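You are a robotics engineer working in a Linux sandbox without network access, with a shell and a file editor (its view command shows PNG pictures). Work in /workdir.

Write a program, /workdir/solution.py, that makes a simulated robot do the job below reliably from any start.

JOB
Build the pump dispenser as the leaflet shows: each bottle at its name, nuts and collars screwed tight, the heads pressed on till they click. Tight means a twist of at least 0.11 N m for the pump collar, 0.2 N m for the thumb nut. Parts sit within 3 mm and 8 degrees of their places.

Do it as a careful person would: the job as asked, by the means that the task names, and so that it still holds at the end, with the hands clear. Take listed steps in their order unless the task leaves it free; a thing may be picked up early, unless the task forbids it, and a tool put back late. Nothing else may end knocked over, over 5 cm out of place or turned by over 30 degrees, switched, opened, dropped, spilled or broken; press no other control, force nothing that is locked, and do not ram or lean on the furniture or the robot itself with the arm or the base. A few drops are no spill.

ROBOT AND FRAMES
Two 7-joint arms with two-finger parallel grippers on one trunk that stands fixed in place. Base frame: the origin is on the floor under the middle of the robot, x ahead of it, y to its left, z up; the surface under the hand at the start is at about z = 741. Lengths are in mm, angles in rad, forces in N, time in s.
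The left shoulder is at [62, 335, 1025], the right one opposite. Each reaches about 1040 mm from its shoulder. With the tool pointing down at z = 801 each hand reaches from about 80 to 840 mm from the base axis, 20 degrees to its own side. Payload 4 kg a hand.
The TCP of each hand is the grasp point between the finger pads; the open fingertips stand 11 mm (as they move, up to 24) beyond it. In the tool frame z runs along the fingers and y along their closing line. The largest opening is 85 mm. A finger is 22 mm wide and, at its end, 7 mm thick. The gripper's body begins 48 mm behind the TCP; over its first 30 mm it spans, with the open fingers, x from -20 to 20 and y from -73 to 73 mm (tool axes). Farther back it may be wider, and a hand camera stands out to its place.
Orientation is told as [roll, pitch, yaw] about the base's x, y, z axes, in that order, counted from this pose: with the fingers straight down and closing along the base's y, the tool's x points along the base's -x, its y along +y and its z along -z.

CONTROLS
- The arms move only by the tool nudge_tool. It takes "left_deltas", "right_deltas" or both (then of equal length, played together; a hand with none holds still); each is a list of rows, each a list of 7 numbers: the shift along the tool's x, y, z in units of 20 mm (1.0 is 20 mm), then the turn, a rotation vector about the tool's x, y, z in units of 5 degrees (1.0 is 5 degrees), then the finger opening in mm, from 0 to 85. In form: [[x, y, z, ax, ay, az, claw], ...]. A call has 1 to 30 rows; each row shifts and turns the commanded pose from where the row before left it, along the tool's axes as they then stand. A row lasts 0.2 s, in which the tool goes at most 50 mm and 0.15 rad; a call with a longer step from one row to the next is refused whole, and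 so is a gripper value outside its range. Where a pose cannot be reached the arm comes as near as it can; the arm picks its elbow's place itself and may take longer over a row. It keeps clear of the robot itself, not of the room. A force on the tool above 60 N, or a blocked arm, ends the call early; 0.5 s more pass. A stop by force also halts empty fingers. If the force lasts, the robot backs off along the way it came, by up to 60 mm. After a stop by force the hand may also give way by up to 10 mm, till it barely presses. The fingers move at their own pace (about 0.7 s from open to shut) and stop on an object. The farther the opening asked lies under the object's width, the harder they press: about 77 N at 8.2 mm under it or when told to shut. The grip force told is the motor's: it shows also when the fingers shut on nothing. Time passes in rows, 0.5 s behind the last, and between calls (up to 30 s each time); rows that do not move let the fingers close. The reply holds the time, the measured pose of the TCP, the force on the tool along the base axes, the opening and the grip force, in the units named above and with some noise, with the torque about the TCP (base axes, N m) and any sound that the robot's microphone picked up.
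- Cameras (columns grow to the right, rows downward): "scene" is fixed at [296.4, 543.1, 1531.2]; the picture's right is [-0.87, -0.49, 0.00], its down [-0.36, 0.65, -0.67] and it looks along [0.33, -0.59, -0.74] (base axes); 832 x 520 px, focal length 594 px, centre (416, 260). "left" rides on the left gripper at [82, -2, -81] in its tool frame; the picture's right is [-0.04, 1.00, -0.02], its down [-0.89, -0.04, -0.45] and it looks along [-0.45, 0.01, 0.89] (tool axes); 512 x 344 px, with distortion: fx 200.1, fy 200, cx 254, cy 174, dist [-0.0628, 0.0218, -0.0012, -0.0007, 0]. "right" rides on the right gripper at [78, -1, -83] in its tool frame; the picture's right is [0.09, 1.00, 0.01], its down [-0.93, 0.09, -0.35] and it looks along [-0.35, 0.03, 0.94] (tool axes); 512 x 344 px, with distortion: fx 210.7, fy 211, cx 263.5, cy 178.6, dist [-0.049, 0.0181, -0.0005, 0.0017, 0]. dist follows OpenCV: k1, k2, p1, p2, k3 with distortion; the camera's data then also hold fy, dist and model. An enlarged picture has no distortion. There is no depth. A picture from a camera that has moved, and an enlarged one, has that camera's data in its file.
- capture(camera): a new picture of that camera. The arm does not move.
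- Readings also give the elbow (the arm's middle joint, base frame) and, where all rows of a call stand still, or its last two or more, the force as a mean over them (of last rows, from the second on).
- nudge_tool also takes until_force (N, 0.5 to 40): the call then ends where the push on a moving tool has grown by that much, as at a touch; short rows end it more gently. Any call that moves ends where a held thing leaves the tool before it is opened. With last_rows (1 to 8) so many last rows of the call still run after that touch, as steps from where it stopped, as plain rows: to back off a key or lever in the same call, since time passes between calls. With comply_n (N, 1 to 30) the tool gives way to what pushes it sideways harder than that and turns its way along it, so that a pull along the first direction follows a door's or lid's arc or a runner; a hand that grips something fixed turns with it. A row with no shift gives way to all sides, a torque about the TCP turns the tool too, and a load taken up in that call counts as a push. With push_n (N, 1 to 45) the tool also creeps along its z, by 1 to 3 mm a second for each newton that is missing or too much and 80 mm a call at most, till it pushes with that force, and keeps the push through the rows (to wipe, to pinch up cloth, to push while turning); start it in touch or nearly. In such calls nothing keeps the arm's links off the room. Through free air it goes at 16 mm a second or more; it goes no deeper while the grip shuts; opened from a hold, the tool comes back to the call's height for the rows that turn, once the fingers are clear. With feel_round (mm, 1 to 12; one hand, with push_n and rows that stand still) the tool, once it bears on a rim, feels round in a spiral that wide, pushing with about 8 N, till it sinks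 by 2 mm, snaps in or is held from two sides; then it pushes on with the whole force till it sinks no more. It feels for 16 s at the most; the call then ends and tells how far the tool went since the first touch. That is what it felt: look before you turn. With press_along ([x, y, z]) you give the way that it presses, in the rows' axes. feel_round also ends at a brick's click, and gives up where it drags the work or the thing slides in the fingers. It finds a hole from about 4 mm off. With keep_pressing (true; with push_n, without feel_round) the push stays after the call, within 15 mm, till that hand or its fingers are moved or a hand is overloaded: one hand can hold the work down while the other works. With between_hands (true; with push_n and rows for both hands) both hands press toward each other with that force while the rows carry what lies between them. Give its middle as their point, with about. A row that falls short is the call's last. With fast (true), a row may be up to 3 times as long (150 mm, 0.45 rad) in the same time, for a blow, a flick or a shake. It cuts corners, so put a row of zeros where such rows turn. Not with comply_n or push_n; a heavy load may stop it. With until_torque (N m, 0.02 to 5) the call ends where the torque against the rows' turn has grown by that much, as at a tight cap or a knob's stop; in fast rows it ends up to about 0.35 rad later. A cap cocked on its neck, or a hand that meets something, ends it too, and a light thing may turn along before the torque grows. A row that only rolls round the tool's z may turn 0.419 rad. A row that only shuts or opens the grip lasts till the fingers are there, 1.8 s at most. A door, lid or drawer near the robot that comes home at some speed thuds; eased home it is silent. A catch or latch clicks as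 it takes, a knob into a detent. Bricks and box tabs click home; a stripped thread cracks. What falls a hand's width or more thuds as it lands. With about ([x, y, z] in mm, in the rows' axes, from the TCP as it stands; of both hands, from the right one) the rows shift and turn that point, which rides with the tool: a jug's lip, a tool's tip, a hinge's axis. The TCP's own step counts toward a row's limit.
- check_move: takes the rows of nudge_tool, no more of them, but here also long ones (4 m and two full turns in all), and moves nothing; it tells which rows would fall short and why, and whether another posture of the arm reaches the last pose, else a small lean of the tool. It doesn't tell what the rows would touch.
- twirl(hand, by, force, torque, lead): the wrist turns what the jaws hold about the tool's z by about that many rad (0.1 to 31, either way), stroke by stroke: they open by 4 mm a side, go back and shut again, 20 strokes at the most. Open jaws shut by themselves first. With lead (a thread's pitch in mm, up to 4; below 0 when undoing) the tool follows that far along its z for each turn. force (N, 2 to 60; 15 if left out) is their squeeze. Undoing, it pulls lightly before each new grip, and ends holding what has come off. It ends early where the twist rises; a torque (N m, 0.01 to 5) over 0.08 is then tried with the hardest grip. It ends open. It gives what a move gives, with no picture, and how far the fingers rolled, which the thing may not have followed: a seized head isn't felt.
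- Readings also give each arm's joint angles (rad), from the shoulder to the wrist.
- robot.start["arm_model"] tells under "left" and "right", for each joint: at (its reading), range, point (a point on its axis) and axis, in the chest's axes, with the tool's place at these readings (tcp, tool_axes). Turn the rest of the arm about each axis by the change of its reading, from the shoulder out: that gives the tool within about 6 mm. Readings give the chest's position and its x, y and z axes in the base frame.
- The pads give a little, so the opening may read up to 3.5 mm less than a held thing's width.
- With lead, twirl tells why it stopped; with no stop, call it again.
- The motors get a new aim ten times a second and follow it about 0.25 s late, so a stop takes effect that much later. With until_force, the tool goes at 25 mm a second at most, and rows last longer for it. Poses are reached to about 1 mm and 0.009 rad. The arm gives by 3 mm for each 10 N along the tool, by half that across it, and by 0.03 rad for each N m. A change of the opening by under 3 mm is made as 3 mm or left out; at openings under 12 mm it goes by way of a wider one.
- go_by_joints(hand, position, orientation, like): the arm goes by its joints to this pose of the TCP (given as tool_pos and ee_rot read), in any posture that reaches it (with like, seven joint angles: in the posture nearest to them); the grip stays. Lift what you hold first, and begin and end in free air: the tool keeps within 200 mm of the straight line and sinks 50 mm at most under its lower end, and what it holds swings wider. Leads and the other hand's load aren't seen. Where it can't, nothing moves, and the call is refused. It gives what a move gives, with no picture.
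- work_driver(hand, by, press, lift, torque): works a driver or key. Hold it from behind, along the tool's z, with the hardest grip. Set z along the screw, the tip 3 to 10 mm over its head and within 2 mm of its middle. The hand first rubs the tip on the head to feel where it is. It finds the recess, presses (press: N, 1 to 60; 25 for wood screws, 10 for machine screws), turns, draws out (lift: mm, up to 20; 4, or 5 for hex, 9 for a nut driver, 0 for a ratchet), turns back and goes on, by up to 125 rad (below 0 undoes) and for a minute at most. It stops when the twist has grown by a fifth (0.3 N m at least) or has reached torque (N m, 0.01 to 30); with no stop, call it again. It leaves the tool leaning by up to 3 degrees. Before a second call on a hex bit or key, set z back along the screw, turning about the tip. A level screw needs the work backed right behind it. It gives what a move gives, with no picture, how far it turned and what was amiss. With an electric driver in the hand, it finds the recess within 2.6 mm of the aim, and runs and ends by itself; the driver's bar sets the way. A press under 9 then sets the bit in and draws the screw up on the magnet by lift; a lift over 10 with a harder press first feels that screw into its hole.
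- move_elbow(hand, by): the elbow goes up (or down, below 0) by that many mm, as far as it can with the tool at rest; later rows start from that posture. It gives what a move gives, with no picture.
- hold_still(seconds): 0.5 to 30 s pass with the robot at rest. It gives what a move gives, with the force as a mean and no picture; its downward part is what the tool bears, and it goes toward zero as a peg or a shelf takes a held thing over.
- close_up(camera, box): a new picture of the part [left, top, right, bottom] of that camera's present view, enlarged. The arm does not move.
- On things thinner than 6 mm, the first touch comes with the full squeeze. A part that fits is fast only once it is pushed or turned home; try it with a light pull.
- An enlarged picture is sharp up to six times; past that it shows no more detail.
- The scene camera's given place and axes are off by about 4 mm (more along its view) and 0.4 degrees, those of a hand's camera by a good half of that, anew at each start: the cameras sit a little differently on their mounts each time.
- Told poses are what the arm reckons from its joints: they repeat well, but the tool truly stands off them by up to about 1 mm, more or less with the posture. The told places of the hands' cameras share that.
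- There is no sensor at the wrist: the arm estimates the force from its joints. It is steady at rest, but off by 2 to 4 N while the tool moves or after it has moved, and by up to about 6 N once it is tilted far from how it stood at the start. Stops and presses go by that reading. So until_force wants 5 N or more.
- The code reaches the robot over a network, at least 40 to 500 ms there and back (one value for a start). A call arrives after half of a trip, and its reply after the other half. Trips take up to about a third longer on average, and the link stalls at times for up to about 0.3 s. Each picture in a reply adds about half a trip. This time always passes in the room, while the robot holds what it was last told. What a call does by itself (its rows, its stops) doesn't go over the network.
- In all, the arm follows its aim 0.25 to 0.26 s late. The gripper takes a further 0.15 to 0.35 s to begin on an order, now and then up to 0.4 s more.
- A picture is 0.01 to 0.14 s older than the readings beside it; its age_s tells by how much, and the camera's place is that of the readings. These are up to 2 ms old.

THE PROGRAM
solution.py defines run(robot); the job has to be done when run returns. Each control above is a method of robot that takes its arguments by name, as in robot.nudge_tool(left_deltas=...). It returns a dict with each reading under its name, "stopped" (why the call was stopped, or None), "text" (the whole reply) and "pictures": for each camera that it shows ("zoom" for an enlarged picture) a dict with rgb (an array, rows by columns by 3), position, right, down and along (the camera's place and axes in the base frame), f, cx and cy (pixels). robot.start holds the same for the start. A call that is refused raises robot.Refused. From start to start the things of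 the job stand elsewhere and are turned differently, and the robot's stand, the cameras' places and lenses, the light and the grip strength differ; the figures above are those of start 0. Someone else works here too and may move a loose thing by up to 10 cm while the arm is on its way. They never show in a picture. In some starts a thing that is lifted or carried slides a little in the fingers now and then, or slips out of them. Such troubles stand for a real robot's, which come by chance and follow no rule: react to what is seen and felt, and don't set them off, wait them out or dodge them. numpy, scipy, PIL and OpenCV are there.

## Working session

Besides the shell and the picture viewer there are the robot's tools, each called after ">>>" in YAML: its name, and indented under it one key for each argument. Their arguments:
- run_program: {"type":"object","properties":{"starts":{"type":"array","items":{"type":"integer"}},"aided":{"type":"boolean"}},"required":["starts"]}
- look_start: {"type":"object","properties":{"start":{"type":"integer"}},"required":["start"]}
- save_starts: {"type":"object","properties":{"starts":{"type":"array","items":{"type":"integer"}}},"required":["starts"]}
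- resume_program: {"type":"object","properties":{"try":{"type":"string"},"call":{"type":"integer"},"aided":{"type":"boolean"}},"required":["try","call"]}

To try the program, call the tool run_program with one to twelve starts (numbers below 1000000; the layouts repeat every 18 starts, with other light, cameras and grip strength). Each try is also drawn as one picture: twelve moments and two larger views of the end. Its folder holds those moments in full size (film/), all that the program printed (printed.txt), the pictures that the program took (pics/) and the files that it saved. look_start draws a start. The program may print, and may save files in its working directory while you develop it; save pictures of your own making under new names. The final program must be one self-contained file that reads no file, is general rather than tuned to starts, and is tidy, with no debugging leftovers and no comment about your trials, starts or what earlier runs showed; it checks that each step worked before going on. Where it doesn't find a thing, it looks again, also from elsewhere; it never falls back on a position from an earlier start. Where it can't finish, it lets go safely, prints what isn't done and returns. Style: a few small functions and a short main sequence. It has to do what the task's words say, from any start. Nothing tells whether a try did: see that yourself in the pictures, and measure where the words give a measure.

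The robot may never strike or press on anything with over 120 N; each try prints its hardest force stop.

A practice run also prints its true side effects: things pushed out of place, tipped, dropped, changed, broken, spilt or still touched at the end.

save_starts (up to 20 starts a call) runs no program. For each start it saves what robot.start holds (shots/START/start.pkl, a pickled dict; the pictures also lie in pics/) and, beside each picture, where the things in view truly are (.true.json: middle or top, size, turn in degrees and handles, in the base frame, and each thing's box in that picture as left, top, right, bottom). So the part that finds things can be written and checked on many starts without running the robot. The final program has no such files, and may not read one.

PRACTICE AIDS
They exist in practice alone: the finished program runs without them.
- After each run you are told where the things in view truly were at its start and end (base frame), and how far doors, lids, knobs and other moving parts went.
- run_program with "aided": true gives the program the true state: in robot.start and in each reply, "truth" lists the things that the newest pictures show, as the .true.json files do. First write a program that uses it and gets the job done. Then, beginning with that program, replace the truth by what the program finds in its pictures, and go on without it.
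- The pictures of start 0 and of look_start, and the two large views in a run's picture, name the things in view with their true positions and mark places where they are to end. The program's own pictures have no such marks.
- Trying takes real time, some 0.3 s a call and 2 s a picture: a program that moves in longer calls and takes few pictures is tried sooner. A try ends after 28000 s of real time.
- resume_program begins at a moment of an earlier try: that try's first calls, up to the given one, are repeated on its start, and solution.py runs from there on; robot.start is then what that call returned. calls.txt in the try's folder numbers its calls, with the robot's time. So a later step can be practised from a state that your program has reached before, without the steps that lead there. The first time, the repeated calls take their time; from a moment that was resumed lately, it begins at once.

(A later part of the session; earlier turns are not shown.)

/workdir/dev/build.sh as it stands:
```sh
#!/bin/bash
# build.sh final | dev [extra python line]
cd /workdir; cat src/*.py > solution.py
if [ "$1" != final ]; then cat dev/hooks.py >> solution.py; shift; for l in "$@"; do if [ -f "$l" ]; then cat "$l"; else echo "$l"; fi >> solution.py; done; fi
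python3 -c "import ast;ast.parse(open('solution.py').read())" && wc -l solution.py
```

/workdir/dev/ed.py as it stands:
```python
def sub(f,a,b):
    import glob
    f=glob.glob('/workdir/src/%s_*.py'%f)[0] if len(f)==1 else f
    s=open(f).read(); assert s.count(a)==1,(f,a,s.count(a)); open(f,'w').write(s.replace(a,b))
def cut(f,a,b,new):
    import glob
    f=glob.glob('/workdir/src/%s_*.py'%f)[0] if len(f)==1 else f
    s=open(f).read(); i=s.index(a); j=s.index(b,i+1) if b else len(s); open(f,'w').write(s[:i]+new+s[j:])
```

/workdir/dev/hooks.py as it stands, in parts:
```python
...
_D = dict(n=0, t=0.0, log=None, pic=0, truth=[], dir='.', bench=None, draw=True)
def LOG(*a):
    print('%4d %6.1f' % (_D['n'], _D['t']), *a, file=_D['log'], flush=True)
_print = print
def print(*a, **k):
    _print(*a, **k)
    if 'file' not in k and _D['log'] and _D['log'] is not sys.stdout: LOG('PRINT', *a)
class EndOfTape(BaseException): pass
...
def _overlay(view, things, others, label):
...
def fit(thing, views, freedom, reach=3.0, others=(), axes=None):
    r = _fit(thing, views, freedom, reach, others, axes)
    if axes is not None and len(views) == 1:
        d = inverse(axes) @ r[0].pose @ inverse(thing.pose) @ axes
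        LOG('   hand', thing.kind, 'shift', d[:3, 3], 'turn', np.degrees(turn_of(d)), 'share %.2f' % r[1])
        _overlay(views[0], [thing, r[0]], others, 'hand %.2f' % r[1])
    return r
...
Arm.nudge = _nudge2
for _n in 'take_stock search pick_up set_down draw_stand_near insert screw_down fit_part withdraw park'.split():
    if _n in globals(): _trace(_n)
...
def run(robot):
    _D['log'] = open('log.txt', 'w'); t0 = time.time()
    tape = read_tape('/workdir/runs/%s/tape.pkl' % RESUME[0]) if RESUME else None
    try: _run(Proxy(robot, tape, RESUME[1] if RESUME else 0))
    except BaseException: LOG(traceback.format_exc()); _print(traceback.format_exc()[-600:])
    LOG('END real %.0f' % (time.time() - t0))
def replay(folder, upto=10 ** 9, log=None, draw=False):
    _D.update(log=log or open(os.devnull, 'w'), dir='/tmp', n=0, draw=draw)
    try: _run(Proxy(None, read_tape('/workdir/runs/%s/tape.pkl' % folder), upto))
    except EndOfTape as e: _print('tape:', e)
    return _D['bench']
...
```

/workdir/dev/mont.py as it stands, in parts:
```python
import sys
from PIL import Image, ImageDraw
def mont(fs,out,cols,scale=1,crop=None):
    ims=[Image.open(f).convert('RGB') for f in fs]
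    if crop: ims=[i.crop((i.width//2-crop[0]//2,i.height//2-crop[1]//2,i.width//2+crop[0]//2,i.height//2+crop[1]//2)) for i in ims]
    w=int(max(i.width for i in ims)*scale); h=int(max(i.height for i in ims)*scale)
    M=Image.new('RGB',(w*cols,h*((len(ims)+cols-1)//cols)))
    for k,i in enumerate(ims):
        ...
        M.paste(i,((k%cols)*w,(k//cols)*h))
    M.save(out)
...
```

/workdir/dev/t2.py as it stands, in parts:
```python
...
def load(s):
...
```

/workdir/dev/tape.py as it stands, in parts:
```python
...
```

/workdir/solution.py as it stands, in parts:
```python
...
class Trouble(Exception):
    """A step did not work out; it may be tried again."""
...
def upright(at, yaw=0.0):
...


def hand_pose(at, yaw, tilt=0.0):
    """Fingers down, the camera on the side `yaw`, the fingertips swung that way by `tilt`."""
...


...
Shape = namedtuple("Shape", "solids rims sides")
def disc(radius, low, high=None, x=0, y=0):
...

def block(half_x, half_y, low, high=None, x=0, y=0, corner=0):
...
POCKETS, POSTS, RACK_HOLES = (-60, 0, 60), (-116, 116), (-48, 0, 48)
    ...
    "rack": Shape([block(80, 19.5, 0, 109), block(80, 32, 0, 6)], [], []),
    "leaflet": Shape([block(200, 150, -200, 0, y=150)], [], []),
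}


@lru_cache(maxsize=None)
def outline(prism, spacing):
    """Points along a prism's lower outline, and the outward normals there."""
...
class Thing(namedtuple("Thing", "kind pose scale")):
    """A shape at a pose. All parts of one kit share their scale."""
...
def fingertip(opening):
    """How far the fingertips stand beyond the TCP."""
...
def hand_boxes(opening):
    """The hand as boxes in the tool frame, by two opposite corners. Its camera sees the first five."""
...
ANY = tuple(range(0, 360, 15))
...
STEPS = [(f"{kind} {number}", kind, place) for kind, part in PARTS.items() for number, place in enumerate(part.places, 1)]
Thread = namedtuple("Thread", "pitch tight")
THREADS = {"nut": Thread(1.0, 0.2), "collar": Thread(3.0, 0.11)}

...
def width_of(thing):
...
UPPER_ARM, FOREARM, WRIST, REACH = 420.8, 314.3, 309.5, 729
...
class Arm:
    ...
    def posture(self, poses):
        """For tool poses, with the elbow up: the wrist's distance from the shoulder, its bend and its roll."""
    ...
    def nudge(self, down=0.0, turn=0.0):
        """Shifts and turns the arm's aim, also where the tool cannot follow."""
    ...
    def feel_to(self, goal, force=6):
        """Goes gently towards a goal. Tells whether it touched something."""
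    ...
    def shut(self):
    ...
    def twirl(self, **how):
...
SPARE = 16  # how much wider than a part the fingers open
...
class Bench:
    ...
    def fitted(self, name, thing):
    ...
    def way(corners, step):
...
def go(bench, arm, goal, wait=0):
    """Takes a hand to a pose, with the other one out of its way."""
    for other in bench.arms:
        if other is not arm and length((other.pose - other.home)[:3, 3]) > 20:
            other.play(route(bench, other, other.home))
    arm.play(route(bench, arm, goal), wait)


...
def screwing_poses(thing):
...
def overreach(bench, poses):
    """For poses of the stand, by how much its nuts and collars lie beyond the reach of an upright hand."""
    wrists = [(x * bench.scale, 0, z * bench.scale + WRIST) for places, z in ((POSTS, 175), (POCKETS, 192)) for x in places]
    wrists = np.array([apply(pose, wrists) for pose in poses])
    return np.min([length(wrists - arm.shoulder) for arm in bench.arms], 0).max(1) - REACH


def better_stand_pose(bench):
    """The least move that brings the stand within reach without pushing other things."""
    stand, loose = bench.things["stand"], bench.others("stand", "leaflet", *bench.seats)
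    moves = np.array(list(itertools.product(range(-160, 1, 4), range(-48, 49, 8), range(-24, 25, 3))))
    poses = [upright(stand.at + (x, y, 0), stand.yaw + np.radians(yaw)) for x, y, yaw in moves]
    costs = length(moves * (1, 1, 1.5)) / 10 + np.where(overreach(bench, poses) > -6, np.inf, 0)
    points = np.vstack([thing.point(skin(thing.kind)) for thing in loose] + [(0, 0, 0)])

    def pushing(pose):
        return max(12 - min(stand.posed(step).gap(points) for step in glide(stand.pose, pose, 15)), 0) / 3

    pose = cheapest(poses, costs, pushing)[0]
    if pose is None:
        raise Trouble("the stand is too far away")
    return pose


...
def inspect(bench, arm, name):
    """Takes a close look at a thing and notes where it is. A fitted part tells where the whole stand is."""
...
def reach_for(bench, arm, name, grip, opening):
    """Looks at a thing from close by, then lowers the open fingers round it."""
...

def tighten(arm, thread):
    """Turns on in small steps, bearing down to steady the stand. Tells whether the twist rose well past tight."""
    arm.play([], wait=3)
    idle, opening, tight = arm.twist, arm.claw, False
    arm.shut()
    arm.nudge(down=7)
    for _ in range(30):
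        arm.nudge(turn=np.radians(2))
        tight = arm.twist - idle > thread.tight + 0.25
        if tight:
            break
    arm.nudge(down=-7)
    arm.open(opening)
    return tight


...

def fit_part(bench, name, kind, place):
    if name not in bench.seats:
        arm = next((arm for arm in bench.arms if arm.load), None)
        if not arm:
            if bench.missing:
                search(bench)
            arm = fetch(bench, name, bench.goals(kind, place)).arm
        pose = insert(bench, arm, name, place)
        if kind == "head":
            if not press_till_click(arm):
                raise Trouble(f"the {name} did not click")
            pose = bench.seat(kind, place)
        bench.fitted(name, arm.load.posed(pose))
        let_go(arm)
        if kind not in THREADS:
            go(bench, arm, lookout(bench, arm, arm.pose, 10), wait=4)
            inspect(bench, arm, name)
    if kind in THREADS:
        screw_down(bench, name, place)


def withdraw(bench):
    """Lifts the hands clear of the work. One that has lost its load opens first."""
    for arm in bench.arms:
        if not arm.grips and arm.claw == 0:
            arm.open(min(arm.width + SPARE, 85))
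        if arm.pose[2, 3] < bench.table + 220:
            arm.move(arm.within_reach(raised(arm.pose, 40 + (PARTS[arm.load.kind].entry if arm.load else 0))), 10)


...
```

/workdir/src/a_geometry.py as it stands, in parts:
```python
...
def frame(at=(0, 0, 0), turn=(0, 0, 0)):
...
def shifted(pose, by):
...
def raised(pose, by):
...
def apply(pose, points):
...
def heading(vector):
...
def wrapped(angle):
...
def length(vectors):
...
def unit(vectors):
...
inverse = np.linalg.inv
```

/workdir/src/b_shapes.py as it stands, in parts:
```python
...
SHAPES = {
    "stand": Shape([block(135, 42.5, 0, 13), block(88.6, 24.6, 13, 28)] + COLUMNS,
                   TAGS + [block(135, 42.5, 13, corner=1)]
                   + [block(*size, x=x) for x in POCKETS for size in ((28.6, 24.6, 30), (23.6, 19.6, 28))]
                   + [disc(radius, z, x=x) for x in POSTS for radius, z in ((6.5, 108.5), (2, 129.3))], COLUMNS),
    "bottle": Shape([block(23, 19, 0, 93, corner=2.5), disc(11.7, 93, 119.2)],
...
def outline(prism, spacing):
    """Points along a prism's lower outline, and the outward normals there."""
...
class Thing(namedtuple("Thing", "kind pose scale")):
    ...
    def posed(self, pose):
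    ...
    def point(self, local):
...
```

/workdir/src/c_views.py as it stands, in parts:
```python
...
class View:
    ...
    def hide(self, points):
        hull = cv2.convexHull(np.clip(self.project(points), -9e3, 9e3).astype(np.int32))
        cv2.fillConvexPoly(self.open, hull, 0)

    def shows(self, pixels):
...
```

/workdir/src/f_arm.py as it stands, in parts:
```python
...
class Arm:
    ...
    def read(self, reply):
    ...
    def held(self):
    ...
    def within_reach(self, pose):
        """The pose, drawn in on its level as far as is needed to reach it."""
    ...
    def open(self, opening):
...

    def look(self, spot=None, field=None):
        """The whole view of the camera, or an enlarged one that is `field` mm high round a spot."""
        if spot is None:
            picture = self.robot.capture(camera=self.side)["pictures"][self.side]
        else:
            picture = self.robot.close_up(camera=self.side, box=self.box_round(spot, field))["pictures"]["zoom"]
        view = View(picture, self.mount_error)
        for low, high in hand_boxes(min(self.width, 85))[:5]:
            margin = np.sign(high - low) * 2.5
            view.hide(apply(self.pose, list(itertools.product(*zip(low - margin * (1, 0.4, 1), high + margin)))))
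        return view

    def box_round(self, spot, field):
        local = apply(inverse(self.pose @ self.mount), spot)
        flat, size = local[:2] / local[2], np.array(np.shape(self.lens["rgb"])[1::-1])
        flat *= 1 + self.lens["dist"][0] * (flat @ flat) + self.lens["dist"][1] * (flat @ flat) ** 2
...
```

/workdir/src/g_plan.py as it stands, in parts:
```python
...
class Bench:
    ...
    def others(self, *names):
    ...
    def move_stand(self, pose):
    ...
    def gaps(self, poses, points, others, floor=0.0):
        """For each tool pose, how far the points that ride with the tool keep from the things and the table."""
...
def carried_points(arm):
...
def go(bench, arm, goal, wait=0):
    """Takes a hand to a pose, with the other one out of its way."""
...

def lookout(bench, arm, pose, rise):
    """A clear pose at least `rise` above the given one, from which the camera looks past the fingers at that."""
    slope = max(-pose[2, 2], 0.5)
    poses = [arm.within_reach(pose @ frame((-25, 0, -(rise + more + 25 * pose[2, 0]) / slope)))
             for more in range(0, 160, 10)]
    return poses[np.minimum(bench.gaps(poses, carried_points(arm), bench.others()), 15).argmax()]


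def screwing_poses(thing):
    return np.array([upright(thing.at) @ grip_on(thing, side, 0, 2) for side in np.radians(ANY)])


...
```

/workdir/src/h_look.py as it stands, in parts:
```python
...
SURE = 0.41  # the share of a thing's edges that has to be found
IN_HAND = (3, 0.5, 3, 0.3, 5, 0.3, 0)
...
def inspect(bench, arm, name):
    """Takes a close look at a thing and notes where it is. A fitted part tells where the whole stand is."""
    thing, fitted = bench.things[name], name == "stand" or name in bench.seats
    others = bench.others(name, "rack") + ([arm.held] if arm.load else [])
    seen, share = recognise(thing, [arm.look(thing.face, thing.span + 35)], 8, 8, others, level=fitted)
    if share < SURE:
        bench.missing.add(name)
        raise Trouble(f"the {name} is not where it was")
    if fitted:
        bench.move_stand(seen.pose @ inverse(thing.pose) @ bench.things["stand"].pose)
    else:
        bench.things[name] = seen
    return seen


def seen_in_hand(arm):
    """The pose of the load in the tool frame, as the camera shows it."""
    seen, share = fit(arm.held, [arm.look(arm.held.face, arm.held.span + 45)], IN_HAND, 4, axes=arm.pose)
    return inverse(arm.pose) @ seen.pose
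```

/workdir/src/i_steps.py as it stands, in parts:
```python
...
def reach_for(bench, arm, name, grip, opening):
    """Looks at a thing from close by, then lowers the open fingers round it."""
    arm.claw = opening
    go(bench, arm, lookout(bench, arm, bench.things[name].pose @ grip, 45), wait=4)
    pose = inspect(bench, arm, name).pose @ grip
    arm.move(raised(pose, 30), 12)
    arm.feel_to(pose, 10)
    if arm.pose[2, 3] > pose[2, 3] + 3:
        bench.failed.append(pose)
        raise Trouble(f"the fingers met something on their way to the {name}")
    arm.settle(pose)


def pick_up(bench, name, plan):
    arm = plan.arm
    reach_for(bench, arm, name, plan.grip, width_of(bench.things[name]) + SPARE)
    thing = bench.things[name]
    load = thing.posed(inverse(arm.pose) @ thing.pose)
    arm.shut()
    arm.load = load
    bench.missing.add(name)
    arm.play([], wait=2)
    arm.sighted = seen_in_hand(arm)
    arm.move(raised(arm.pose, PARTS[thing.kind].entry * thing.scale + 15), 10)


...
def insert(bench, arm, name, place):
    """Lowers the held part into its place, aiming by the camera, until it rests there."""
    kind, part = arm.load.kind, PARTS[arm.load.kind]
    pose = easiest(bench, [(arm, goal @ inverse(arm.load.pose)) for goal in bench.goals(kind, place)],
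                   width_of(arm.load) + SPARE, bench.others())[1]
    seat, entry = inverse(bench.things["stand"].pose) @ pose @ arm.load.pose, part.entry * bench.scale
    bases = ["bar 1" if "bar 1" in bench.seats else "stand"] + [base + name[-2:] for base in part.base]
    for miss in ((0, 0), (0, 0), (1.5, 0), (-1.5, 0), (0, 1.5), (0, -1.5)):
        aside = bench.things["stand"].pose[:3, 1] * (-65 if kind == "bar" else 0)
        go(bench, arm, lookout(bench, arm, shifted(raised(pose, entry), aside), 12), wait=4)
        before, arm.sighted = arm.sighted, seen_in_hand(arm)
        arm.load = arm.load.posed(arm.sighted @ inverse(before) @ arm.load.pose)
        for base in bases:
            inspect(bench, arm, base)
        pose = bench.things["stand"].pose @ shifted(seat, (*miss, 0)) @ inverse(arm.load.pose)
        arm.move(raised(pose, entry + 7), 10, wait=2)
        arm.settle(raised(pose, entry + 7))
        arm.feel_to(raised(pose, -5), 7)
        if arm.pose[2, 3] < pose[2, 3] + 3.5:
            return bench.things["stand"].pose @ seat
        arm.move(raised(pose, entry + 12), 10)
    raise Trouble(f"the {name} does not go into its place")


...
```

View /tmp/a.png

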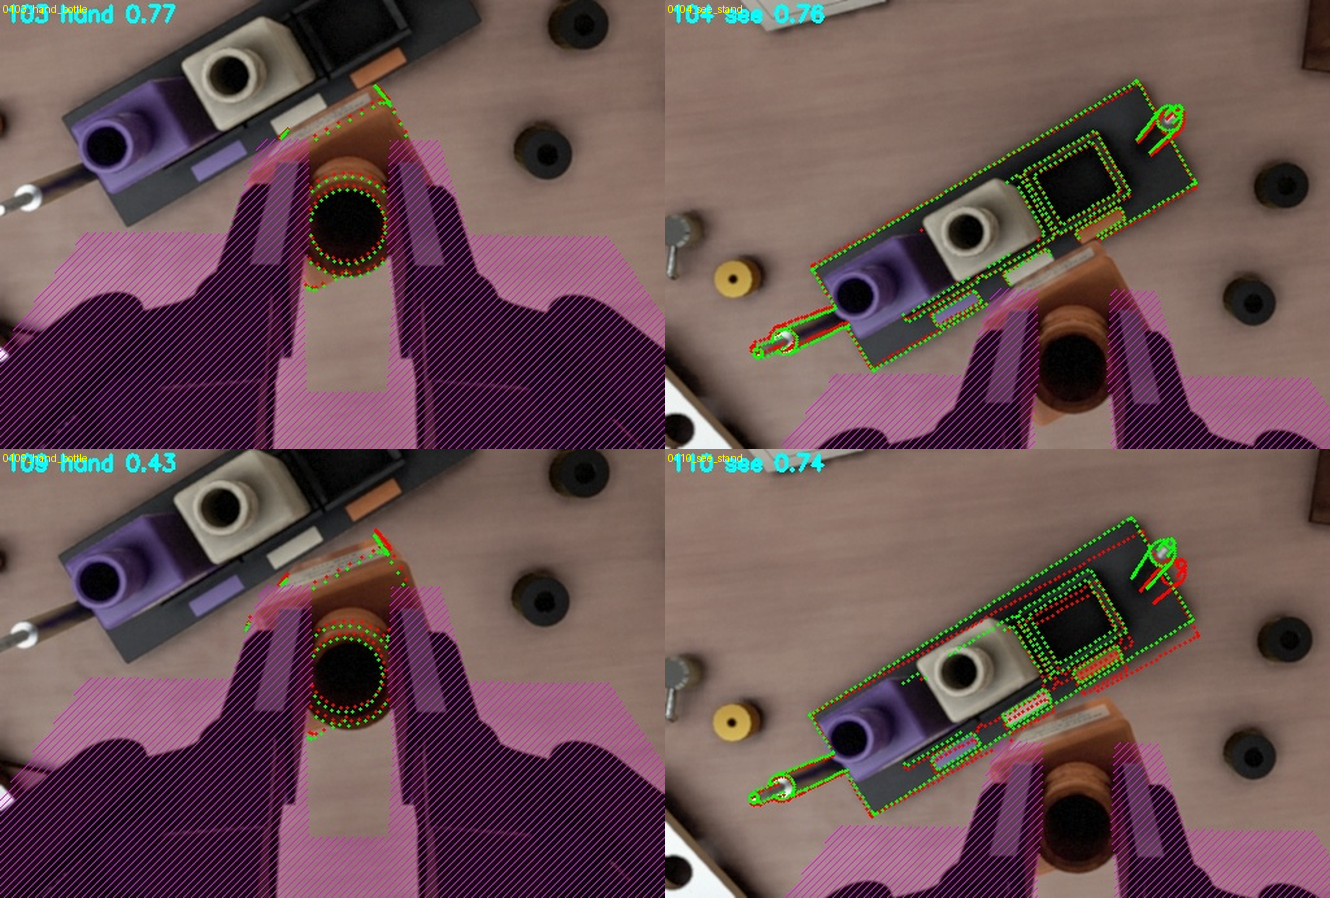

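```bash
cd /workdir && python3 - <<'EOF'
exec(open('/workdir/dev/ed.py').read())
cut('g','def lookout(','def screwing_poses','''def stepped_back(pose, by=32):
    """The pose, shifted on its level so that the camera sees what was under the fingers."""
    return shifted(pose, -by * unit(pose[:3, 0] * (1, 1, 0)))


def lookout(bench, arm, pose, rise):
    """A clear pose at least `rise` above the given one, from which the camera looks past the fingers at that."""
    poses = [arm.within_reach(stepped_back(raised(pose, rise + more))) for more in range(0, 160, 10)]
    return poses[np.minimum(bench.gaps(poses, carried_points(arm), bench.others()), 10).argmax()]


''')
sub('f','''high + margin)))))
        return view''','''high + margin)))))
        if self.load and not at_load:
            for solid in SHAPES[self.load.kind].solids:
                foot = outline(solid, 3.0)[0]
                view.hide(self.held.point(np.vstack([foot, foot + (0, 0, solid.high - solid.low)])))
        return view''')
sub('f','def look(self, spot=None, field=None):','def look(self, spot=None, field=None, at_load=False):')
sub('c','''        cv2.fillConvexPoly(self.open, hull, 0)''','''        cv2.fillConvexPoly(self.open, hull, 0)
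        cv2.polylines(self.open, [hull], True, 0, 5)''')
cut('h','def seen_in_hand',None,'''def check_hold(arm):
    """Looks at the load and notes how it has shifted in the fingers since the first such look."""
    view = arm.look(arm.held.face, arm.held.span + 45, at_load=True)
    first = arm.bias is None
    guess = arm.held if first else arm.held.posed(arm.held.pose @ arm.bias)
    seen, share = fit(guess, [view], IN_HAND, 4, axes=arm.pose)
    if first:
        arm.bias = inverse(guess.pose) @ seen.pose
    elif share > SURE:
        arm.load = arm.load.posed(inverse(arm.pose) @ seen.pose @ inverse(arm.bias))


''')
sub('h','''    others = bench.others(name, "rack") + ([arm.held] if arm.load else [])
''','''    others = bench.others(name, "rack")
''')
sub('h','''    if fitted:
        bench.move_stand(seen.pose @ inverse(thing.pose) @ bench.things["stand"].pose)
''','''    if fitted:
        move = seen.pose @ inverse(thing.pose) if thing.kind in ("stand", "bar") else frame(seen.at - thing.at)
        bench.move_stand(move @ bench.things["stand"].pose)
''')
sub('i','''    arm.load = load
''','''    arm.load, arm.bias = load, None
''')
sub('i','    arm.sighted = seen_in_hand(arm)\n    arm.move','    check_hold(arm)\n    arm.move')
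cut('i','        aside = bench','        for base in bases','''        over = raised(pose, entry + 12)
        if kind == "bar":
            over = shifted(over, -100 * bench.things["stand"].pose[:3, 1])
        go(bench, arm, over if kind == "bottle" else arm.within_reach(stepped_back(over)), wait=4)
        check_hold(arm)
''')
sub('i','    arm.move(raised(pose, 30), 12)\n    arm.feel_to','    go(bench, arm, raised(pose, 30))\n    arm.feel_to')
sub('dev/hooks.py','''        _overlay(views[0], [thing, r[0]], others, 'hand''','''        for t in _D['truth']:
            if length(np.array(t['centre']) - thing.middle) < 30 and {'pump': 'dip'}.get(thing.kind, thing.kind) in t['name']:
                LOG('      true in tool', apply(inverse(axes), t['centre']), 'yaw %d' % np.degrees(wrapped(np.radians(t['yaw']) - heading(axes[:, 0]))), 'tilt', t['tilt'])
        _overlay(views[0], [thing, r[0]], others, 'hand''')
EOF
dev/build.sh dev
```

```text
1391 solution.py
```

>>> run_program:
  starts: [1,2]
  aided: true

```text
start 1: the program ran to its end; ended at 2050 s after 978 calls; force stops 0; side effects: none; picture: runs/027_start1/film.png
truly, at the start (base frame, mm): dispenser stand middle [718.0, -43.0, 805.0], turned -66.0 degrees; shampoo refill bottle middle [825.0, 160.0, 800.0], turned -111.0 degrees; dip tube pump middle [781.0, -298.0, 814.0], turned -130.0 degrees; conditioner refill bottle middle [645.0, 352.0, 800.0], turned -95.0 degrees; dip tube pump middle [769.0, -341.0, 814.0], turned -50.0 degrees; body wash refill bottle middle [748.0, 266.0, 800.0], turned -84.0 degrees; dip tube pump middle [756.0, -384.0, 814.0], turned 11.0 degrees; locking bar middle [545.0, 163.0, 757.0], turned -151.0 degrees; pump collar middle [685.0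, -232.0, 755.0], turned -75.0 degrees; pump head middle [474.0, -209.0, 752.0], turned -126.0 degrees; pump collar middle [629.0, -305.0, 755.0], turned -91.0 degrees; pump head middle [711.0, 175.0, 752.0], turned -108.0 degrees; pump collar middle [612.0, -198.0, 755.0], turned -100.0 degrees; pump head middle [562.0, -424.0, 752.0], turned -63.0 degrees; thumb nut middle [665.0, -396.0, 751.0], turned -45.0 degrees; thumb nut middle [685.0, 140.0, 751.0], turned -87.0 degrees
truly, at the end (base frame, mm): dispenser stand middle [733.0, 134.0, 805.0], turned 35.0 degrees; shampoo refill bottle middle [687.0, 102.0, 813.0], turned 35.0 degrees; dip tube pump middle [781.0, -298.0, 814.0], turned -130.0 degrees; conditioner refill bottle middle [733.0, 134.0, 813.0], turned 35.0 degrees; dip tube pump middle [769.0, -341.0, 814.0], turned -50.0 degrees; body wash refill bottle middle [778.0, 167.0, 813.0], turned 35.0 degrees; dip tube pump middle [756.0, -384.0, 814.0], turned 11.0 degrees; locking bar middle [733.0, 134.0, 850.0], turned -145.0 degrees; pump collar middle [685.0, -232.0, 755.0], turned -75.0 degrees; pump head middle [474.0, -209.0, 752.0], turned -126.0 degrees; pump collar middle [629.0, -305.0, 755.0], turned -91.0 degrees; pump head middle [468.0, -123.0, 752.0], turned -101.0 degrees; pump collar middle [612.0, -198.0, 755.0], turned -100.0 degrees; pump head middle [562.0, -424.0, 752.0], turned -63.0 degrees; thumb nut middle [665.0, -396.0, 751.0], turned -45.0 degrees; thumb nut middle [645.0, 72.0, 860.0], turned 134.0 degrees
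Trouble: the bar 1 is not where it was
Trouble: the bar 1 is not where it was
Trouble: the bar 1 is not where it was
Trouble: the nut 1 does not get tight
Trouble: the nut 1 does not get tight
Trouble: the nut 1 does not get tight
Trouble: the bar 1 is not where it was
Not done: nut 1, nut 2, pump 1, pump 2, pump 3, collar 1, collar 2, collar 3, head 1, head 2, head 3

start 2: the program ran to its end; ended at 2700 s after 1173 calls; force stops 0; side effects: none; picture: runs/027_start2/film.png
truly, at the start (base frame, mm): dispenser stand middle [691.0, -90.0, 808.0], turned -105.0 degrees; shampoo refill bottle middle [750.0, 105.0, 803.0], turned -88.0 degrees; dip tube pump middle [700.0, -338.0, 818.0], turned 133.0 degrees; conditioner refill bottle middle [755.0, 307.0, 803.0], turned -93.0 degrees; dip tube pump middle [713.0, -388.0, 818.0], turned -58.0 degrees; body wash refill bottle middle [769.0, 174.0, 803.0], turned -84.0 degrees; dip tube pump middle [726.0, -438.0, 818.0], turned 37.0 degrees; locking bar middle [571.0, 134.0, 750.0], turned -141.0 degrees; pump collar middle [554.0, -208.0, 750.0], turned -127.0 degrees; pump head middle [563.0, -274.0, 747.0], turned -115.0 degrees; pump collar middle [619.0, -337.0, 750.0], turned -95.0 degrees; pump head middle [458.0, -363.0, 747.0], turned -122.0 degrees; pump collar middle [643.0, -477.0, 750.0], turned -78.0 degrees; pump head middle [685.0, 93.0, 747.0], turned -54.0 degrees; thumb nut middle [539.0, -336.0, 746.0], turned -102.0 degrees; thumb nut middle [719.0, 166.0, 746.0], turned -74.0 degrees
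truly, at the end (base frame, mm): dispenser stand middle [706.0, 142.0, 808.0], turned 78.0 degrees; shampoo refill bottle middle [692.0, 79.0, 818.0], turned 78.0 degrees; conditioner refill bottle middle [706.0, 142.0, 818.0], turned 78.0 degrees; body wash refill bottle middle [720.0, 204.0, 818.0], turned 78.0 degrees; locking bar middle [707.0, 142.0, 860.0], turned 78.0 degrees; pump collar middle [464.0, -181.0, 750.0], turned -98.0 degrees; pump head middle [563.0, -274.0, 747.0], turned -115.0 degrees; pump collar middle [619.0, -337.0, 750.0], turned -95.0 degrees; pump head middle [458.0, -363.0, 747.0], turned -122.0 degrees; pump collar middle [643.0, -477.0, 750.0], turned -78.0 degrees; pump head middle [404.0, -90.0, 747.0], turned 167.0 degrees; thumb nut middle [539.0, -336.0, 746.0], turned -102.0 degrees; thumb nut middle [680.0, 21.0, 871.0], turned -36.0 degrees; pump rack middle [713.0, -388.0, 797.0], turned -76.0 degrees
Trouble: not to be seen: collar 3
Trouble: not to be seen: collar 3
Trouble: the bar 1 is not where it was
Trouble: the bar 1 is not where it was
Trouble: the bar 1 is not where it was
Trouble: the nut 1 does not get tight
Trouble: the nut 1 does not get tight
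Trouble: the nut 1 does not get tight
Trouble: the bar 1 is not where it was
Not done: nut 1, nut 2, pump 1, pump 2, pump 3, collar 1, collar 2, collar 3, head 1, head 2, head 3
```

```bash
cd /workdir; tail -qn1 runs/027*/log.txt; grep -A75 'FIT_PART bar' runs/027_start1/log.txt | cut -c1-210 | head -68; echo; grep 'find collar' runs/027_start2/log.txt; grep -A12 'SCREW' runs/027_start2/log.txt | cut -c1-210 | head -14; python3 dev/mont.py /tmp/a.png 3 1 $(ls runs/027_start1/dbg/* | grep -A8 -m2 hand_bar | sed -n 3,9p)  $(ls runs/027_start1/dbg/* | grep see_bar | sed -n 3,4p)
```

```text
 978 2050.2 END real 2405
1173 2700.3 END real 3589
 116  229.2 FIT_PART bar 1 bar 0
 116  229.2 PICK_UP bar 1 left side0 tilt10
 118  233.0    see bar@[545.1 163.2 753.8] y29.4 l4.4 moved [-0.5 -0.4  0.7] 0.1 share 0.71
 120  237.0    feel False off [ 0.7 -0.1  0.4] push -0.5
 123  242.1    shut 35.6 at [540.6 160.7 778.3] roll -1.5
 125  243.2    hand bar shift [-0.2 -0.3  1.1] turn [ 0.1 -0.8  0.1] share 0.81
 125  243.2       true in tool [-0.1 -0.3 22. ] yaw 179 tilt 6
 126  244.9 INSERT left bar 1 0
 128  250.7    hand bar shift [ 0.3 -0.3  0.3] turn [ 0.1 -0.5  0. ] share 0.96
 128  250.7       true in tool [-0.3  0.  22. ] yaw -179 tilt 4
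 129  250.7    see stand@[690.7 -42.  744.2] y-69.7 l0.0 moved [0.6 0.1 0. ] -0.2 share 0.64
 133  260.2    feel True off [ 0.6 -0.6  7.9] push 0.1
 137  264.8    see bar@[691.5 -41.2 844.8] y-69.5 l0.0 moved [0.8 0.7 0. ] 0.2 share 0.78
 137  264.8 FIT_PART nut 1 nut -116
 137  264.8 PICK_UP nut 1 left side15 tilt0
 139  271.6    see nut@[684.3 139.6 744.2] y0.0 l0.0 moved [-0.2 -0.2  0. ] 0.0 share 0.85
 141  276.2    feel False off [-0.3 -0.2  0.4] push -0.2
 144  280.6    shut 24.5 at [684.9 139.4 770. ] roll -0.8
 146  281.6    hand nut shift [-0.4  0.2  1.3] turn [-0.  -2.4 -0. ] share 0.91
 146  281.6       true in tool [ 0.   0.4 19. ] yaw -101 tilt 0
 147  283.1 INSERT left nut 1 -116
 149  287.2    hand nut shift [-0.8  0.4  0.6] turn [-0.   0.6 -0. ] share 0.84
 149  287.2       true in tool [-0.2  0.4 18.6] yaw -102 tilt 0
 150  287.2    see bar@[690.8 -42.2 844.8] y-69.6 l0.0 moved [-0.7 -1.   0. ] -0.2 share 0.82
 154  294.1    feel False off [-1.   0.   4.2] push 5.2
 156  297.2 SCREW_DOWN nut 1 -116
 158  299.3    see nut@[652.6  58.6 858. ] y-39.6 l0.0 moved [-0.8 -0.1  0. ] 0.0 share 0.94
 160  302.9    feel False off [-0.  -0.3  0.3] push -0.6
 163  369.4    twirl 0.08 rolled 15.533 z 884.3  
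 164  431.6    twirl 0.08 rolled 12.566 z 882.8  
 165  473.1    twirl 0.08 rolled 5.62 z 883.1 he twist at the wrist rose to the torque asked for 
 166  475.9 TIGHTEN left
 168  478.7    shut 23.2 at [651.7  60.2 883.3] roll 0.1
 200  513.2    nudges [+7 z883.4 F7 M-0.18] 0.02 0.13 0.10 0.07 0.19 0.10 0.11 0.22 0.21 0.16 0.20 0.28 0.03 0.14 0.09 0.28 0.33 0.02 0.11 0.21 -0.02 0.18 0.19 0.05 0.04 0.25 0.17 0.03 0.19 0.01 [-7 z883.1 F-0 
 201  514.6   -> False
 202  526.4    twirl 0.14 rolled 0.035 z 883.1 he twist at the wrist rose to the torque asked for 
 203  528.7 TIGHTEN left
 205  531.2    shut 24.8 at [651.5  60.  883.6] roll 0.1
 223  551.0    nudges [+7 z883.5 F8 M-0.22] 0.11 0.03 -0.23 -0.19 0.11 0.30 0.11 -0.03 -0.13 -0.11 0.12 -0.09 0.17 -0.13 -0.06 0.44 [-7 z882.7 F-1 M0.13]
 224  552.2   -> True
 227  555.6    see bar@[695.9 -40.  844.8] y-67.4 l0.0 moved [5.9 2.3 0. ] 2.3 share 0.08
 227  555.6 PRINT Trouble: the bar 1 is not where it was
 227  555.6 WITHDRAW
 228  557.8 FIT_PART nut 1 nut -116
 228  557.8 SCREW_DOWN nut 1 -116
 230  560.3    see nut@[651.7  60.6 852.2] y-69.6 l0.0 moved [-1.  2.  0.] 0.0 share 0.86
 232  563.9    feel False off [0.8 0.1 0.6] push 1.0
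 235  587.7    twirl 0.08 rolled 1.169 z 879.6 he twist at the wrist rose to the torque asked for 
 236  590.2 TIGHTEN left
 238  592.9    shut 24.8 at [651.   61.  879.5] roll 0.1
 270  627.7    nudges [+7 z879.5 F8 M-0.01] -0.08 0.00 0.18 0.15 0.26 0.24 0.17 0.15 0.01 0.10 0.19 0.21 0.24 0.16 0.23 0.21 0.19 0.10 0.05 0.25 0.27 0.20 0.22 0.12 0.21 0.22 0.15 0.09 0.13 0.00 [-7 z879.4 F-1 
 271  629.1   -> False
 272  654.9    twirl 0.14 rolled 1.937 z 879.6 he twist at the wrist rose to the torque asked for 
 273  655.8 TIGHTEN left
 275  658.3    shut 24.8 at [652.2  61.8 879.8] roll 0.1
 279  663.0    nudges [+7 z880.1 F8 M-0.11] 0.08 0.44 [-7 z880.0 F0 M0.23]
 280  664.3   -> True
 283  667.6    see bar@[686.7 -37.4 844.8] y-66.9 l0.0 moved [-2.4  2.9  0. ] 2.7 share 0.09
 283  667.6 PRINT Trouble: the bar 1 is not where it was
 283  667.6 WITHDRAW
 284  669.6 FIT_PART nut 1 nut -116
 284  669.6 SCREW_DOWN nut 1 -116
 286  671.7    see nut@[650.8  63.4 852.2] y-69.6 l0.0 moved [-0.9  2.8  0. ] 0.0 share 0.87
 288  675.3    feel False off [0.4 0.4 0.6] push -0.5
 291  689.8    twirl 0.08 rolled 0.0 z 879.8 he twist at the wrist rose to the torque asked for 
 292  690.7 TIGHTEN left
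 294  693.4    shut 24.8 at [650.7  62.7 880. ] roll 0.1
 326  728.1    nudges [+7 z880.0 F8 M-0.18] 0.11 0.08 0.19 0.20 0.23 0.29 0.36 0.23 0.27 0.17 0.31 0.28 0.24 0.30 0.14 0.17 -0.01 0.00 0.12 0.27 0.17 0.25 0.14 0.02 0.11 0.15 0.13 0.04 0.08 0.21 [-7 z879.6 F-0 

  38   79.2    find collar@[ 553.5 -206.7  738.1] y0.0 l0.0 0.62 | collar@[ 619.5 -336.7  738.1] y0.0 l0.0 0.60 | collar@[ 643.7 -476.6  738.1] y0.0 l0.0 0.41 |
  76  189.2    find collar@[ 553.7 -206.9  737.5] y0.0 l0.0 0.62 | collar@[ 619.3 -337.2  737.5] y0.0 l0.0 0.61 | collar@[ 644.  -476.9  737.5] y0.0 l0.0 0.40 |
 114  299.4    find collar@[ 553.7 -206.6  736.9] y0.0 l0.0 0.59 | collar@[ 619.2 -336.7  736.9] y0.0 l0.0 0.59 | collar@[ 643.9 -476.4  736.9] y0.0 l0.0 0.42 |
 234  547.5 SCREW_DOWN nut 1 -116
 236  549.8    see nut@[679.1  26.5 868.6] y-17.3 l0.0 moved [-0.1  0.4  0. ] 0.0 share 0.64
 238  553.9    feel False off [0.3 0.8 0.2] push 1.4
 241  619.7    twirl 0.08 rolled 15.359 z 894.2  
 242  679.9    twirl 0.08 rolled 12.566 z 892.5  
 243  740.5    twirl 0.08 rolled 12.566 z 890.2  
 244  778.9    twirl 0.08 rolled 4.712 z 889.3 he twist at the wrist rose to the torque asked for 
 245  780.5 TIGHTEN left
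 247  783.4    shut 26.6 at [682.   26.1 889.5] roll 0.1
 279  821.9    nudges [+7 z889.5 F11 M-0.12] -0.17 -0.04 -0.08 -0.01 0.03 0.25 0.11 -0.06 0.18 0.15 -0.04 -0.30 -0.07 -0.04 -0.05 0.02 0.12 -0.09 0.07 -0.09 -0.05 -0.01 -0.14 0.05 -0.08 -0.12 -0.04 -0.04 -0.01 
 280  823.3   -> False
 281  834.9    twirl 0.14 rolled 0.017 z 889.2 he twist at the wrist rose to the torque asked for 
 282  837.2 TIGHTEN left
--
```

View /tmp/a.png

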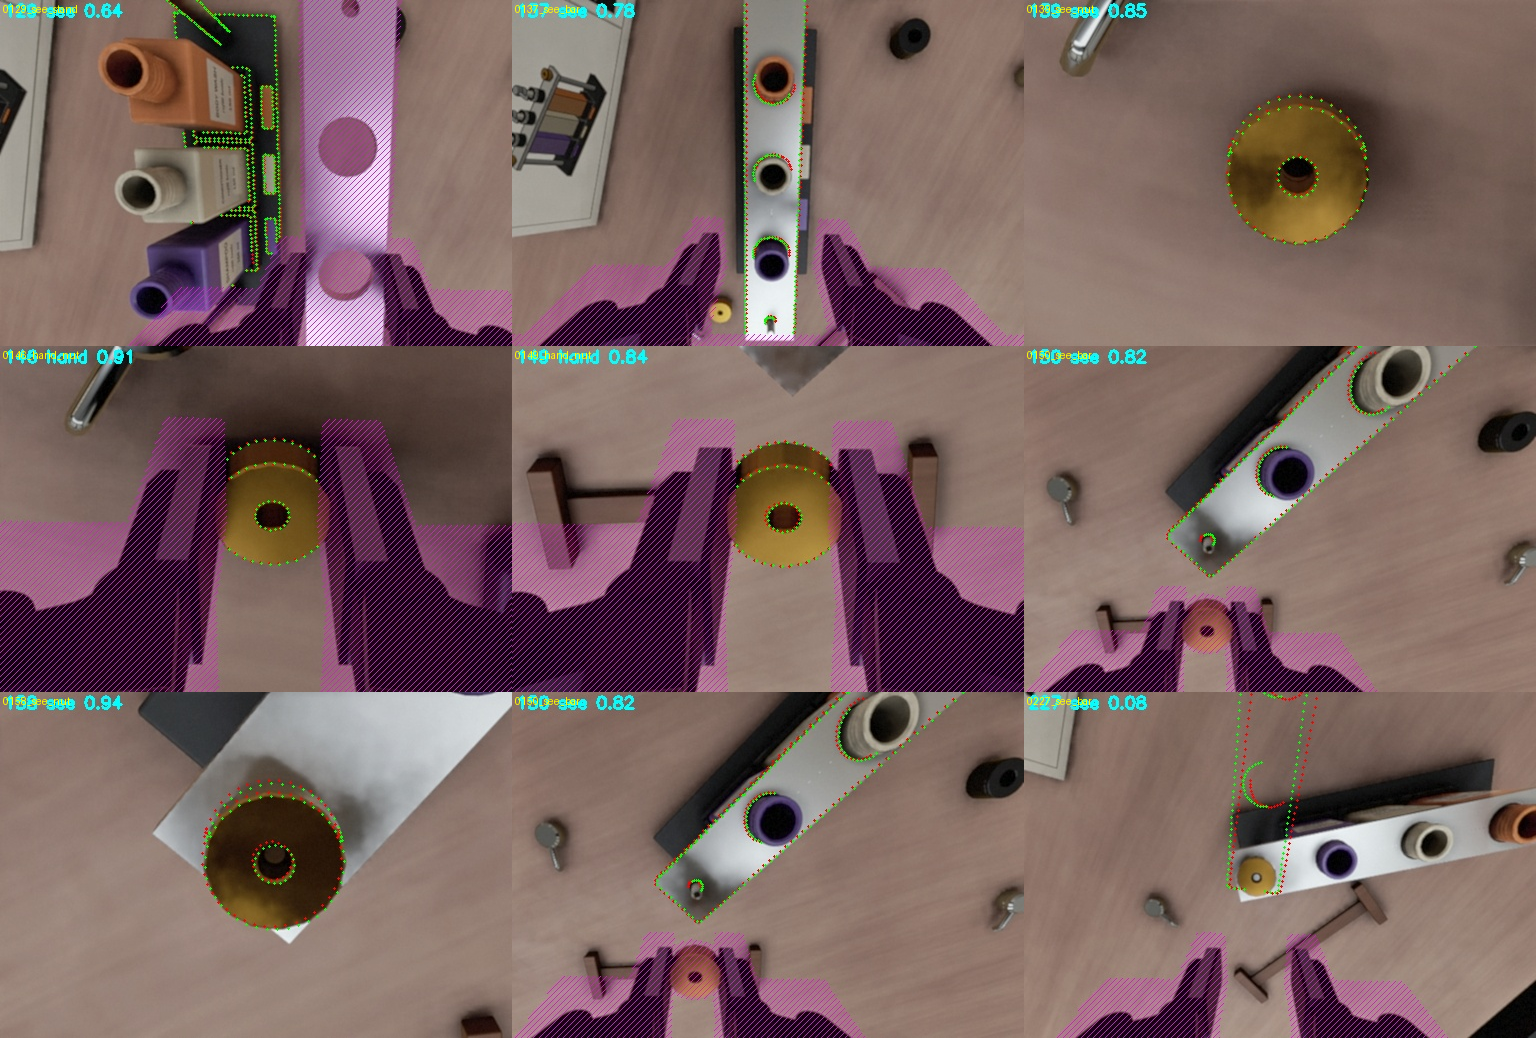

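```bash
cd /workdir
python3 - <<'EOF'
exec(open('/workdir/dev/ed.py').read())
sub('b','''    "leaflet": Shape([block(200, 150, -200, 0, y=150)], [], []),
''','''    "leaflet": Shape([block(200, 150, -200, 0, y=150)], [], []),
    "twirl": Shape([disc(60, 0, 50), disc(110, 50, 80), disc(145, 75, 220), disc(130, 220, 500)], [], []),
''')
sub('b','''@lru_cache(maxsize=None)
def hand_points''','''SHAPES["hand"] = Shape([block(*abs(b - a)[:2] / 2, a[2], b[2], *(a + b)[:2] / 2) for a, b in hand_boxes(0)], [], [])


@lru_cache(maxsize=None)
def hand_points''')
sub('g','''    """Takes a hand to a pose, with the other one out of its way."""
    for other in bench.arms:
        if other is not arm and length''','''    """Takes a hand to a pose. The other one gets out of the way first, unless it steadies the stand."""
    for other in bench.arms:
        if other is not arm and "hand" not in bench.things and length''')
cut('g','''    """For poses of the stand, by how much''','def better_stand_pose','''    """For poses of the stand, by how much its threads lie beyond an upright hand's reach. Each arm has one nut."""
    wrists = [(x * bench.scale, 0, z * bench.scale + WRIST) for places, z in ((POSTS, 175), (POCKETS, 192)) for x in places]
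    left, right = (length(np.array([apply(pose, wrists) for pose in poses]) - arm.shoulder) for arm in bench.arms)
    return np.c_[left[:, 0], right[:, 1], np.minimum(left, right)].max(1) - REACH


''')
cut('i','def tighten(','def fit_part','''def steady_stand(bench, arm, work):
    """Presses the shut fingers onto a corner of the stand, leaning away from where the other hand will turn."""
    corner = bench.things["stand"].point((-124 * arm.sign, -31, 14))
    poses = [hand_pose(corner, yaw, tilt) @ frame((0, 0, -fingertip(0)), (0, 0, spin))
             for yaw in np.radians(ANY) for tilt in (0.6, 0.75, 0.9) for spin in np.radians(ANY[::3])]
    poses = [shifted(pose, corner - tips[tips[:, 2] < tips[:, 2].min() + 1].mean(0))
             for pose in poses for tips in [apply(pose, list(itertools.product((-11, 11), (-7, 7), [fingertip(0)])))]]
    sweep = Thing("twirl", upright(work.at), 1.0)
    pose = easiest(bench, [(arm, raised(pose, 8)) for pose in poses], 0, bench.others() + [sweep])[1]
    arm.claw = 0
    go(bench, arm, raised(pose, 10))
    if not arm.feel_to(raised(pose, -40), 10):
        raise Trouble("the hand found no hold on the stand")
    arm.nudge(down=5)
    bench.things["hand"] = Thing("hand", arm.pose, 1.0)


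def release_stand(bench):
    hand = bench.things.pop("hand", None)
    for arm in bench.arms:
        if hand and length(arm.pose[:3, 3] - hand.at) < 30:
            arm.move(raised(arm.pose, 40), 10)


def screw_down(bench, name, place):
    thing = bench.things[name]
    thread, opening = THREADS[thing.kind], width_of(thing) + SPARE
    arms = [arm for arm in bench.arms if thing.kind != "nut" or arm.sign * place < 0]
    arm, pose = easiest(bench, list(itertools.product(arms, screwing_poses(thing))), opening, bench.others(name))
    grip = inverse(thing.pose) @ pose
    steady_stand(bench, bench.arms[arm is bench.arms[0]], thing)
    reach_for(bench, arm, name, grip, opening)
    seat = bench.seat(thing.kind, place)
    for _ in range(6):
        reply = arm.twirl(by=31, force=20, torque=thread.torque, lead=thread.pitch * thing.scale)
        if reply["stopped"]:
            break
        arm.nudge(down=min(arm.pose[2, 3] - (seat @ grip)[2, 3], 0))
    if "torque asked for" not in (reply["stopped"] or ""):
        raise Trouble(f"the {name} does not get tight")
    after_twirl(bench, arm, thing)
    bench.fitted(name, thing.posed(seat))
    arm.move(arm.within_reach(raised(arm.pose, 35)), 10)
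    go(bench, arm, lookout(bench, arm, seat @ grip, 50), wait=4)
    release_stand(bench)
    inspect(bench, arm, "bar 1")
    inspect(bench, arm, name)


def after_twirl(bench, arm, thing):
    pass


''')
sub('b','''"pitch tight")
THREADS = {"nut": Thread(1.0, 0.2), "collar": Thread(3.0, 0.11)}''','''"pitch torque")
THREADS = {"nut": Thread(1.0, 0.4), "collar": Thread(3.0, 0.25)}''')
sub('i','''    """Lifts the hands clear of the work. One that has lost its load opens first."""
''','''    """Lifts the hands clear of the work. One that has lost its load opens first."""
    release_stand(bench)
''')
sub('i','if not arm.grips and arm.claw == 0:','if arm.load and not arm.grips:')
sub('dev/hooks.py','''def print(*a, **k):
    _print(*a, **k)
    if 'file' not in k and _D['log'] and _D['log'] is not sys.stdout: LOG('PRINT', *a)''','''MAX_TROUBLES = 4
def print(*a, **k):
    _print(*a, **k)
    if 'file' not in k and _D['log'] and _D['log'] is not sys.stdout: LOG('PRINT', *a)
    if 'file' not in k and str(a[0]).startswith('Trouble'):
        _D['troubles'] = _D.get('troubles', 0) + 1
        if _D['troubles'] >= MAX_TROUBLES: raise EndOfTape('too many troubles')''')
sub('dev/hooks.py','''    except BaseException:''','''    except EndOfTape as e: LOG('CUT', e); _print('cut:', e)
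    except BaseException:''')
sub('dev/hooks.py',"withdraw park'","withdraw park steady_stand'")
EOF
cat > dev/x_torque.py <<'EOF'
def after_twirl(bench, arm, thing):
    def yaws():
        T = arm.robot.capture(camera=arm.side)['truth']
        t = min((t for t in T if thing.kind in t['name']), key=lambda t: length(t['centre'] - thing.at)); s = [t for t in T if 'bar' in t['name']][0]
        return '%d/%d z%d' % ((t['yaw'] - s['yaw']) % 360, s['yaw'], t['centre'][2])
    def mz(): return np.mean([arm.read(arm.robot.hold_still(seconds=.5))[arm.side + '_moment'][2] for _ in range(5)])
    LOG('roll', arm.roll, yaws(), 'other', [(a.side, a.pose[:3, 3]) for a in bench.arms])
    arm.move(arm.pose @ frame(turn=(0, 0, -1.6))); op = arm.claw
    m0 = mz(); arm.shut(); o = ['%.2f' % m0, '%.2f' % (mz() - m0)]
    for deg in [1, 1, 1, 2, 2, 4, 8, 16, 16, 16, 16]:
        r = arm.move(arm.pose @ frame(turn=(0, 0, np.radians(deg))), wait=1); o.append('| +%d %.2f %s' % (deg, mz() - m0, yaws()))
    LOG(*o); arm.open(op)
    if thing.kind == 'collar': raise EndOfTape('done')
STEPS[:] = [s for s in STEPS]
_fp = fit_part
def fit_part(bench, name, kind, place):
    if name not in ('nut 2', 'pump 1', 'pump 3', 'collar 1'): _fp(bench, name, kind, place)
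EOF
dev/build.sh dev dev/x_torque.py "RESUME=('027_start1',156)" "_overreach=overreach" "def overreach(bench, poses):
    wrists = [(x * bench.scale, 0, z * bench.scale + WRIST) for places, z in ((POSTS, 175), (POCKETS, 192)) for x in places]
    wrists = np.array([apply(pose, wrists) for pose in poses])
    return np.min([length(wrists - arm.shoulder) for arm in bench.arms], 0).max(1) - REACH"
cat > /tmp/r.py <<'EOF'
exec(open('/workdir/solution.py').read())
b=replay('027_start1',156)
t=b.things['nut 1']
_e=easiest
def easiest(*a):
    t0=time.time(); r=_e(*a); print(r[0].side,r[1].round(2),r[0].posture(r[1]),time.time()-t0); return r
for arm,x in ((b.arms[1],-116),(b.arms[1],0),(b.arms[1],60),(b.arms[0],0),(b.arms[0],-60)):
    try: steady_stand(b,arm,t.posed(b.seat('collar',x)))
    except (EndOfTape,Trouble) as e: print(e)
EOF
python3 /tmp/r.py; ls runs/027_start2/pics | head -20 | tail -8; python3 dev/mont.py /tmp/a.png 3 1 $(ls runs/027_start2/pics/*right.png | sed -n 5,10p)
```

```text
1435 solution.py
tape: upto
right [[   0.4   -0.8    0.4  696. ]
 [  -0.7   -0.     0.7 -167.9]
 [  -0.6   -0.6   -0.6  789.9]
 [   0.     0.     0.     1. ]] (np.float64(518.8101830909046), np.float64(0.7936249885258617), np.float64(-0.06667747847320536)) 0.025259017944335938
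upto
no hand can get there
no hand can get there
left [[  0.2   0.8   0.6 614.3]
 [  0.8   0.2  -0.6  61.2]
 [ -0.6   0.6  -0.6 789.9]
 [  0.    0.    0.    1. ]] (np.float64(397.34839072808546), np.float64(0.7199173661623994), np.float64(0.6179335728786841)) 0.8090238571166992
upto
no hand can get there
012_left.json
012_left.png
014_left.json
014_left.png
017_left.json
017_left.png
019_left.json
019_left.png
```

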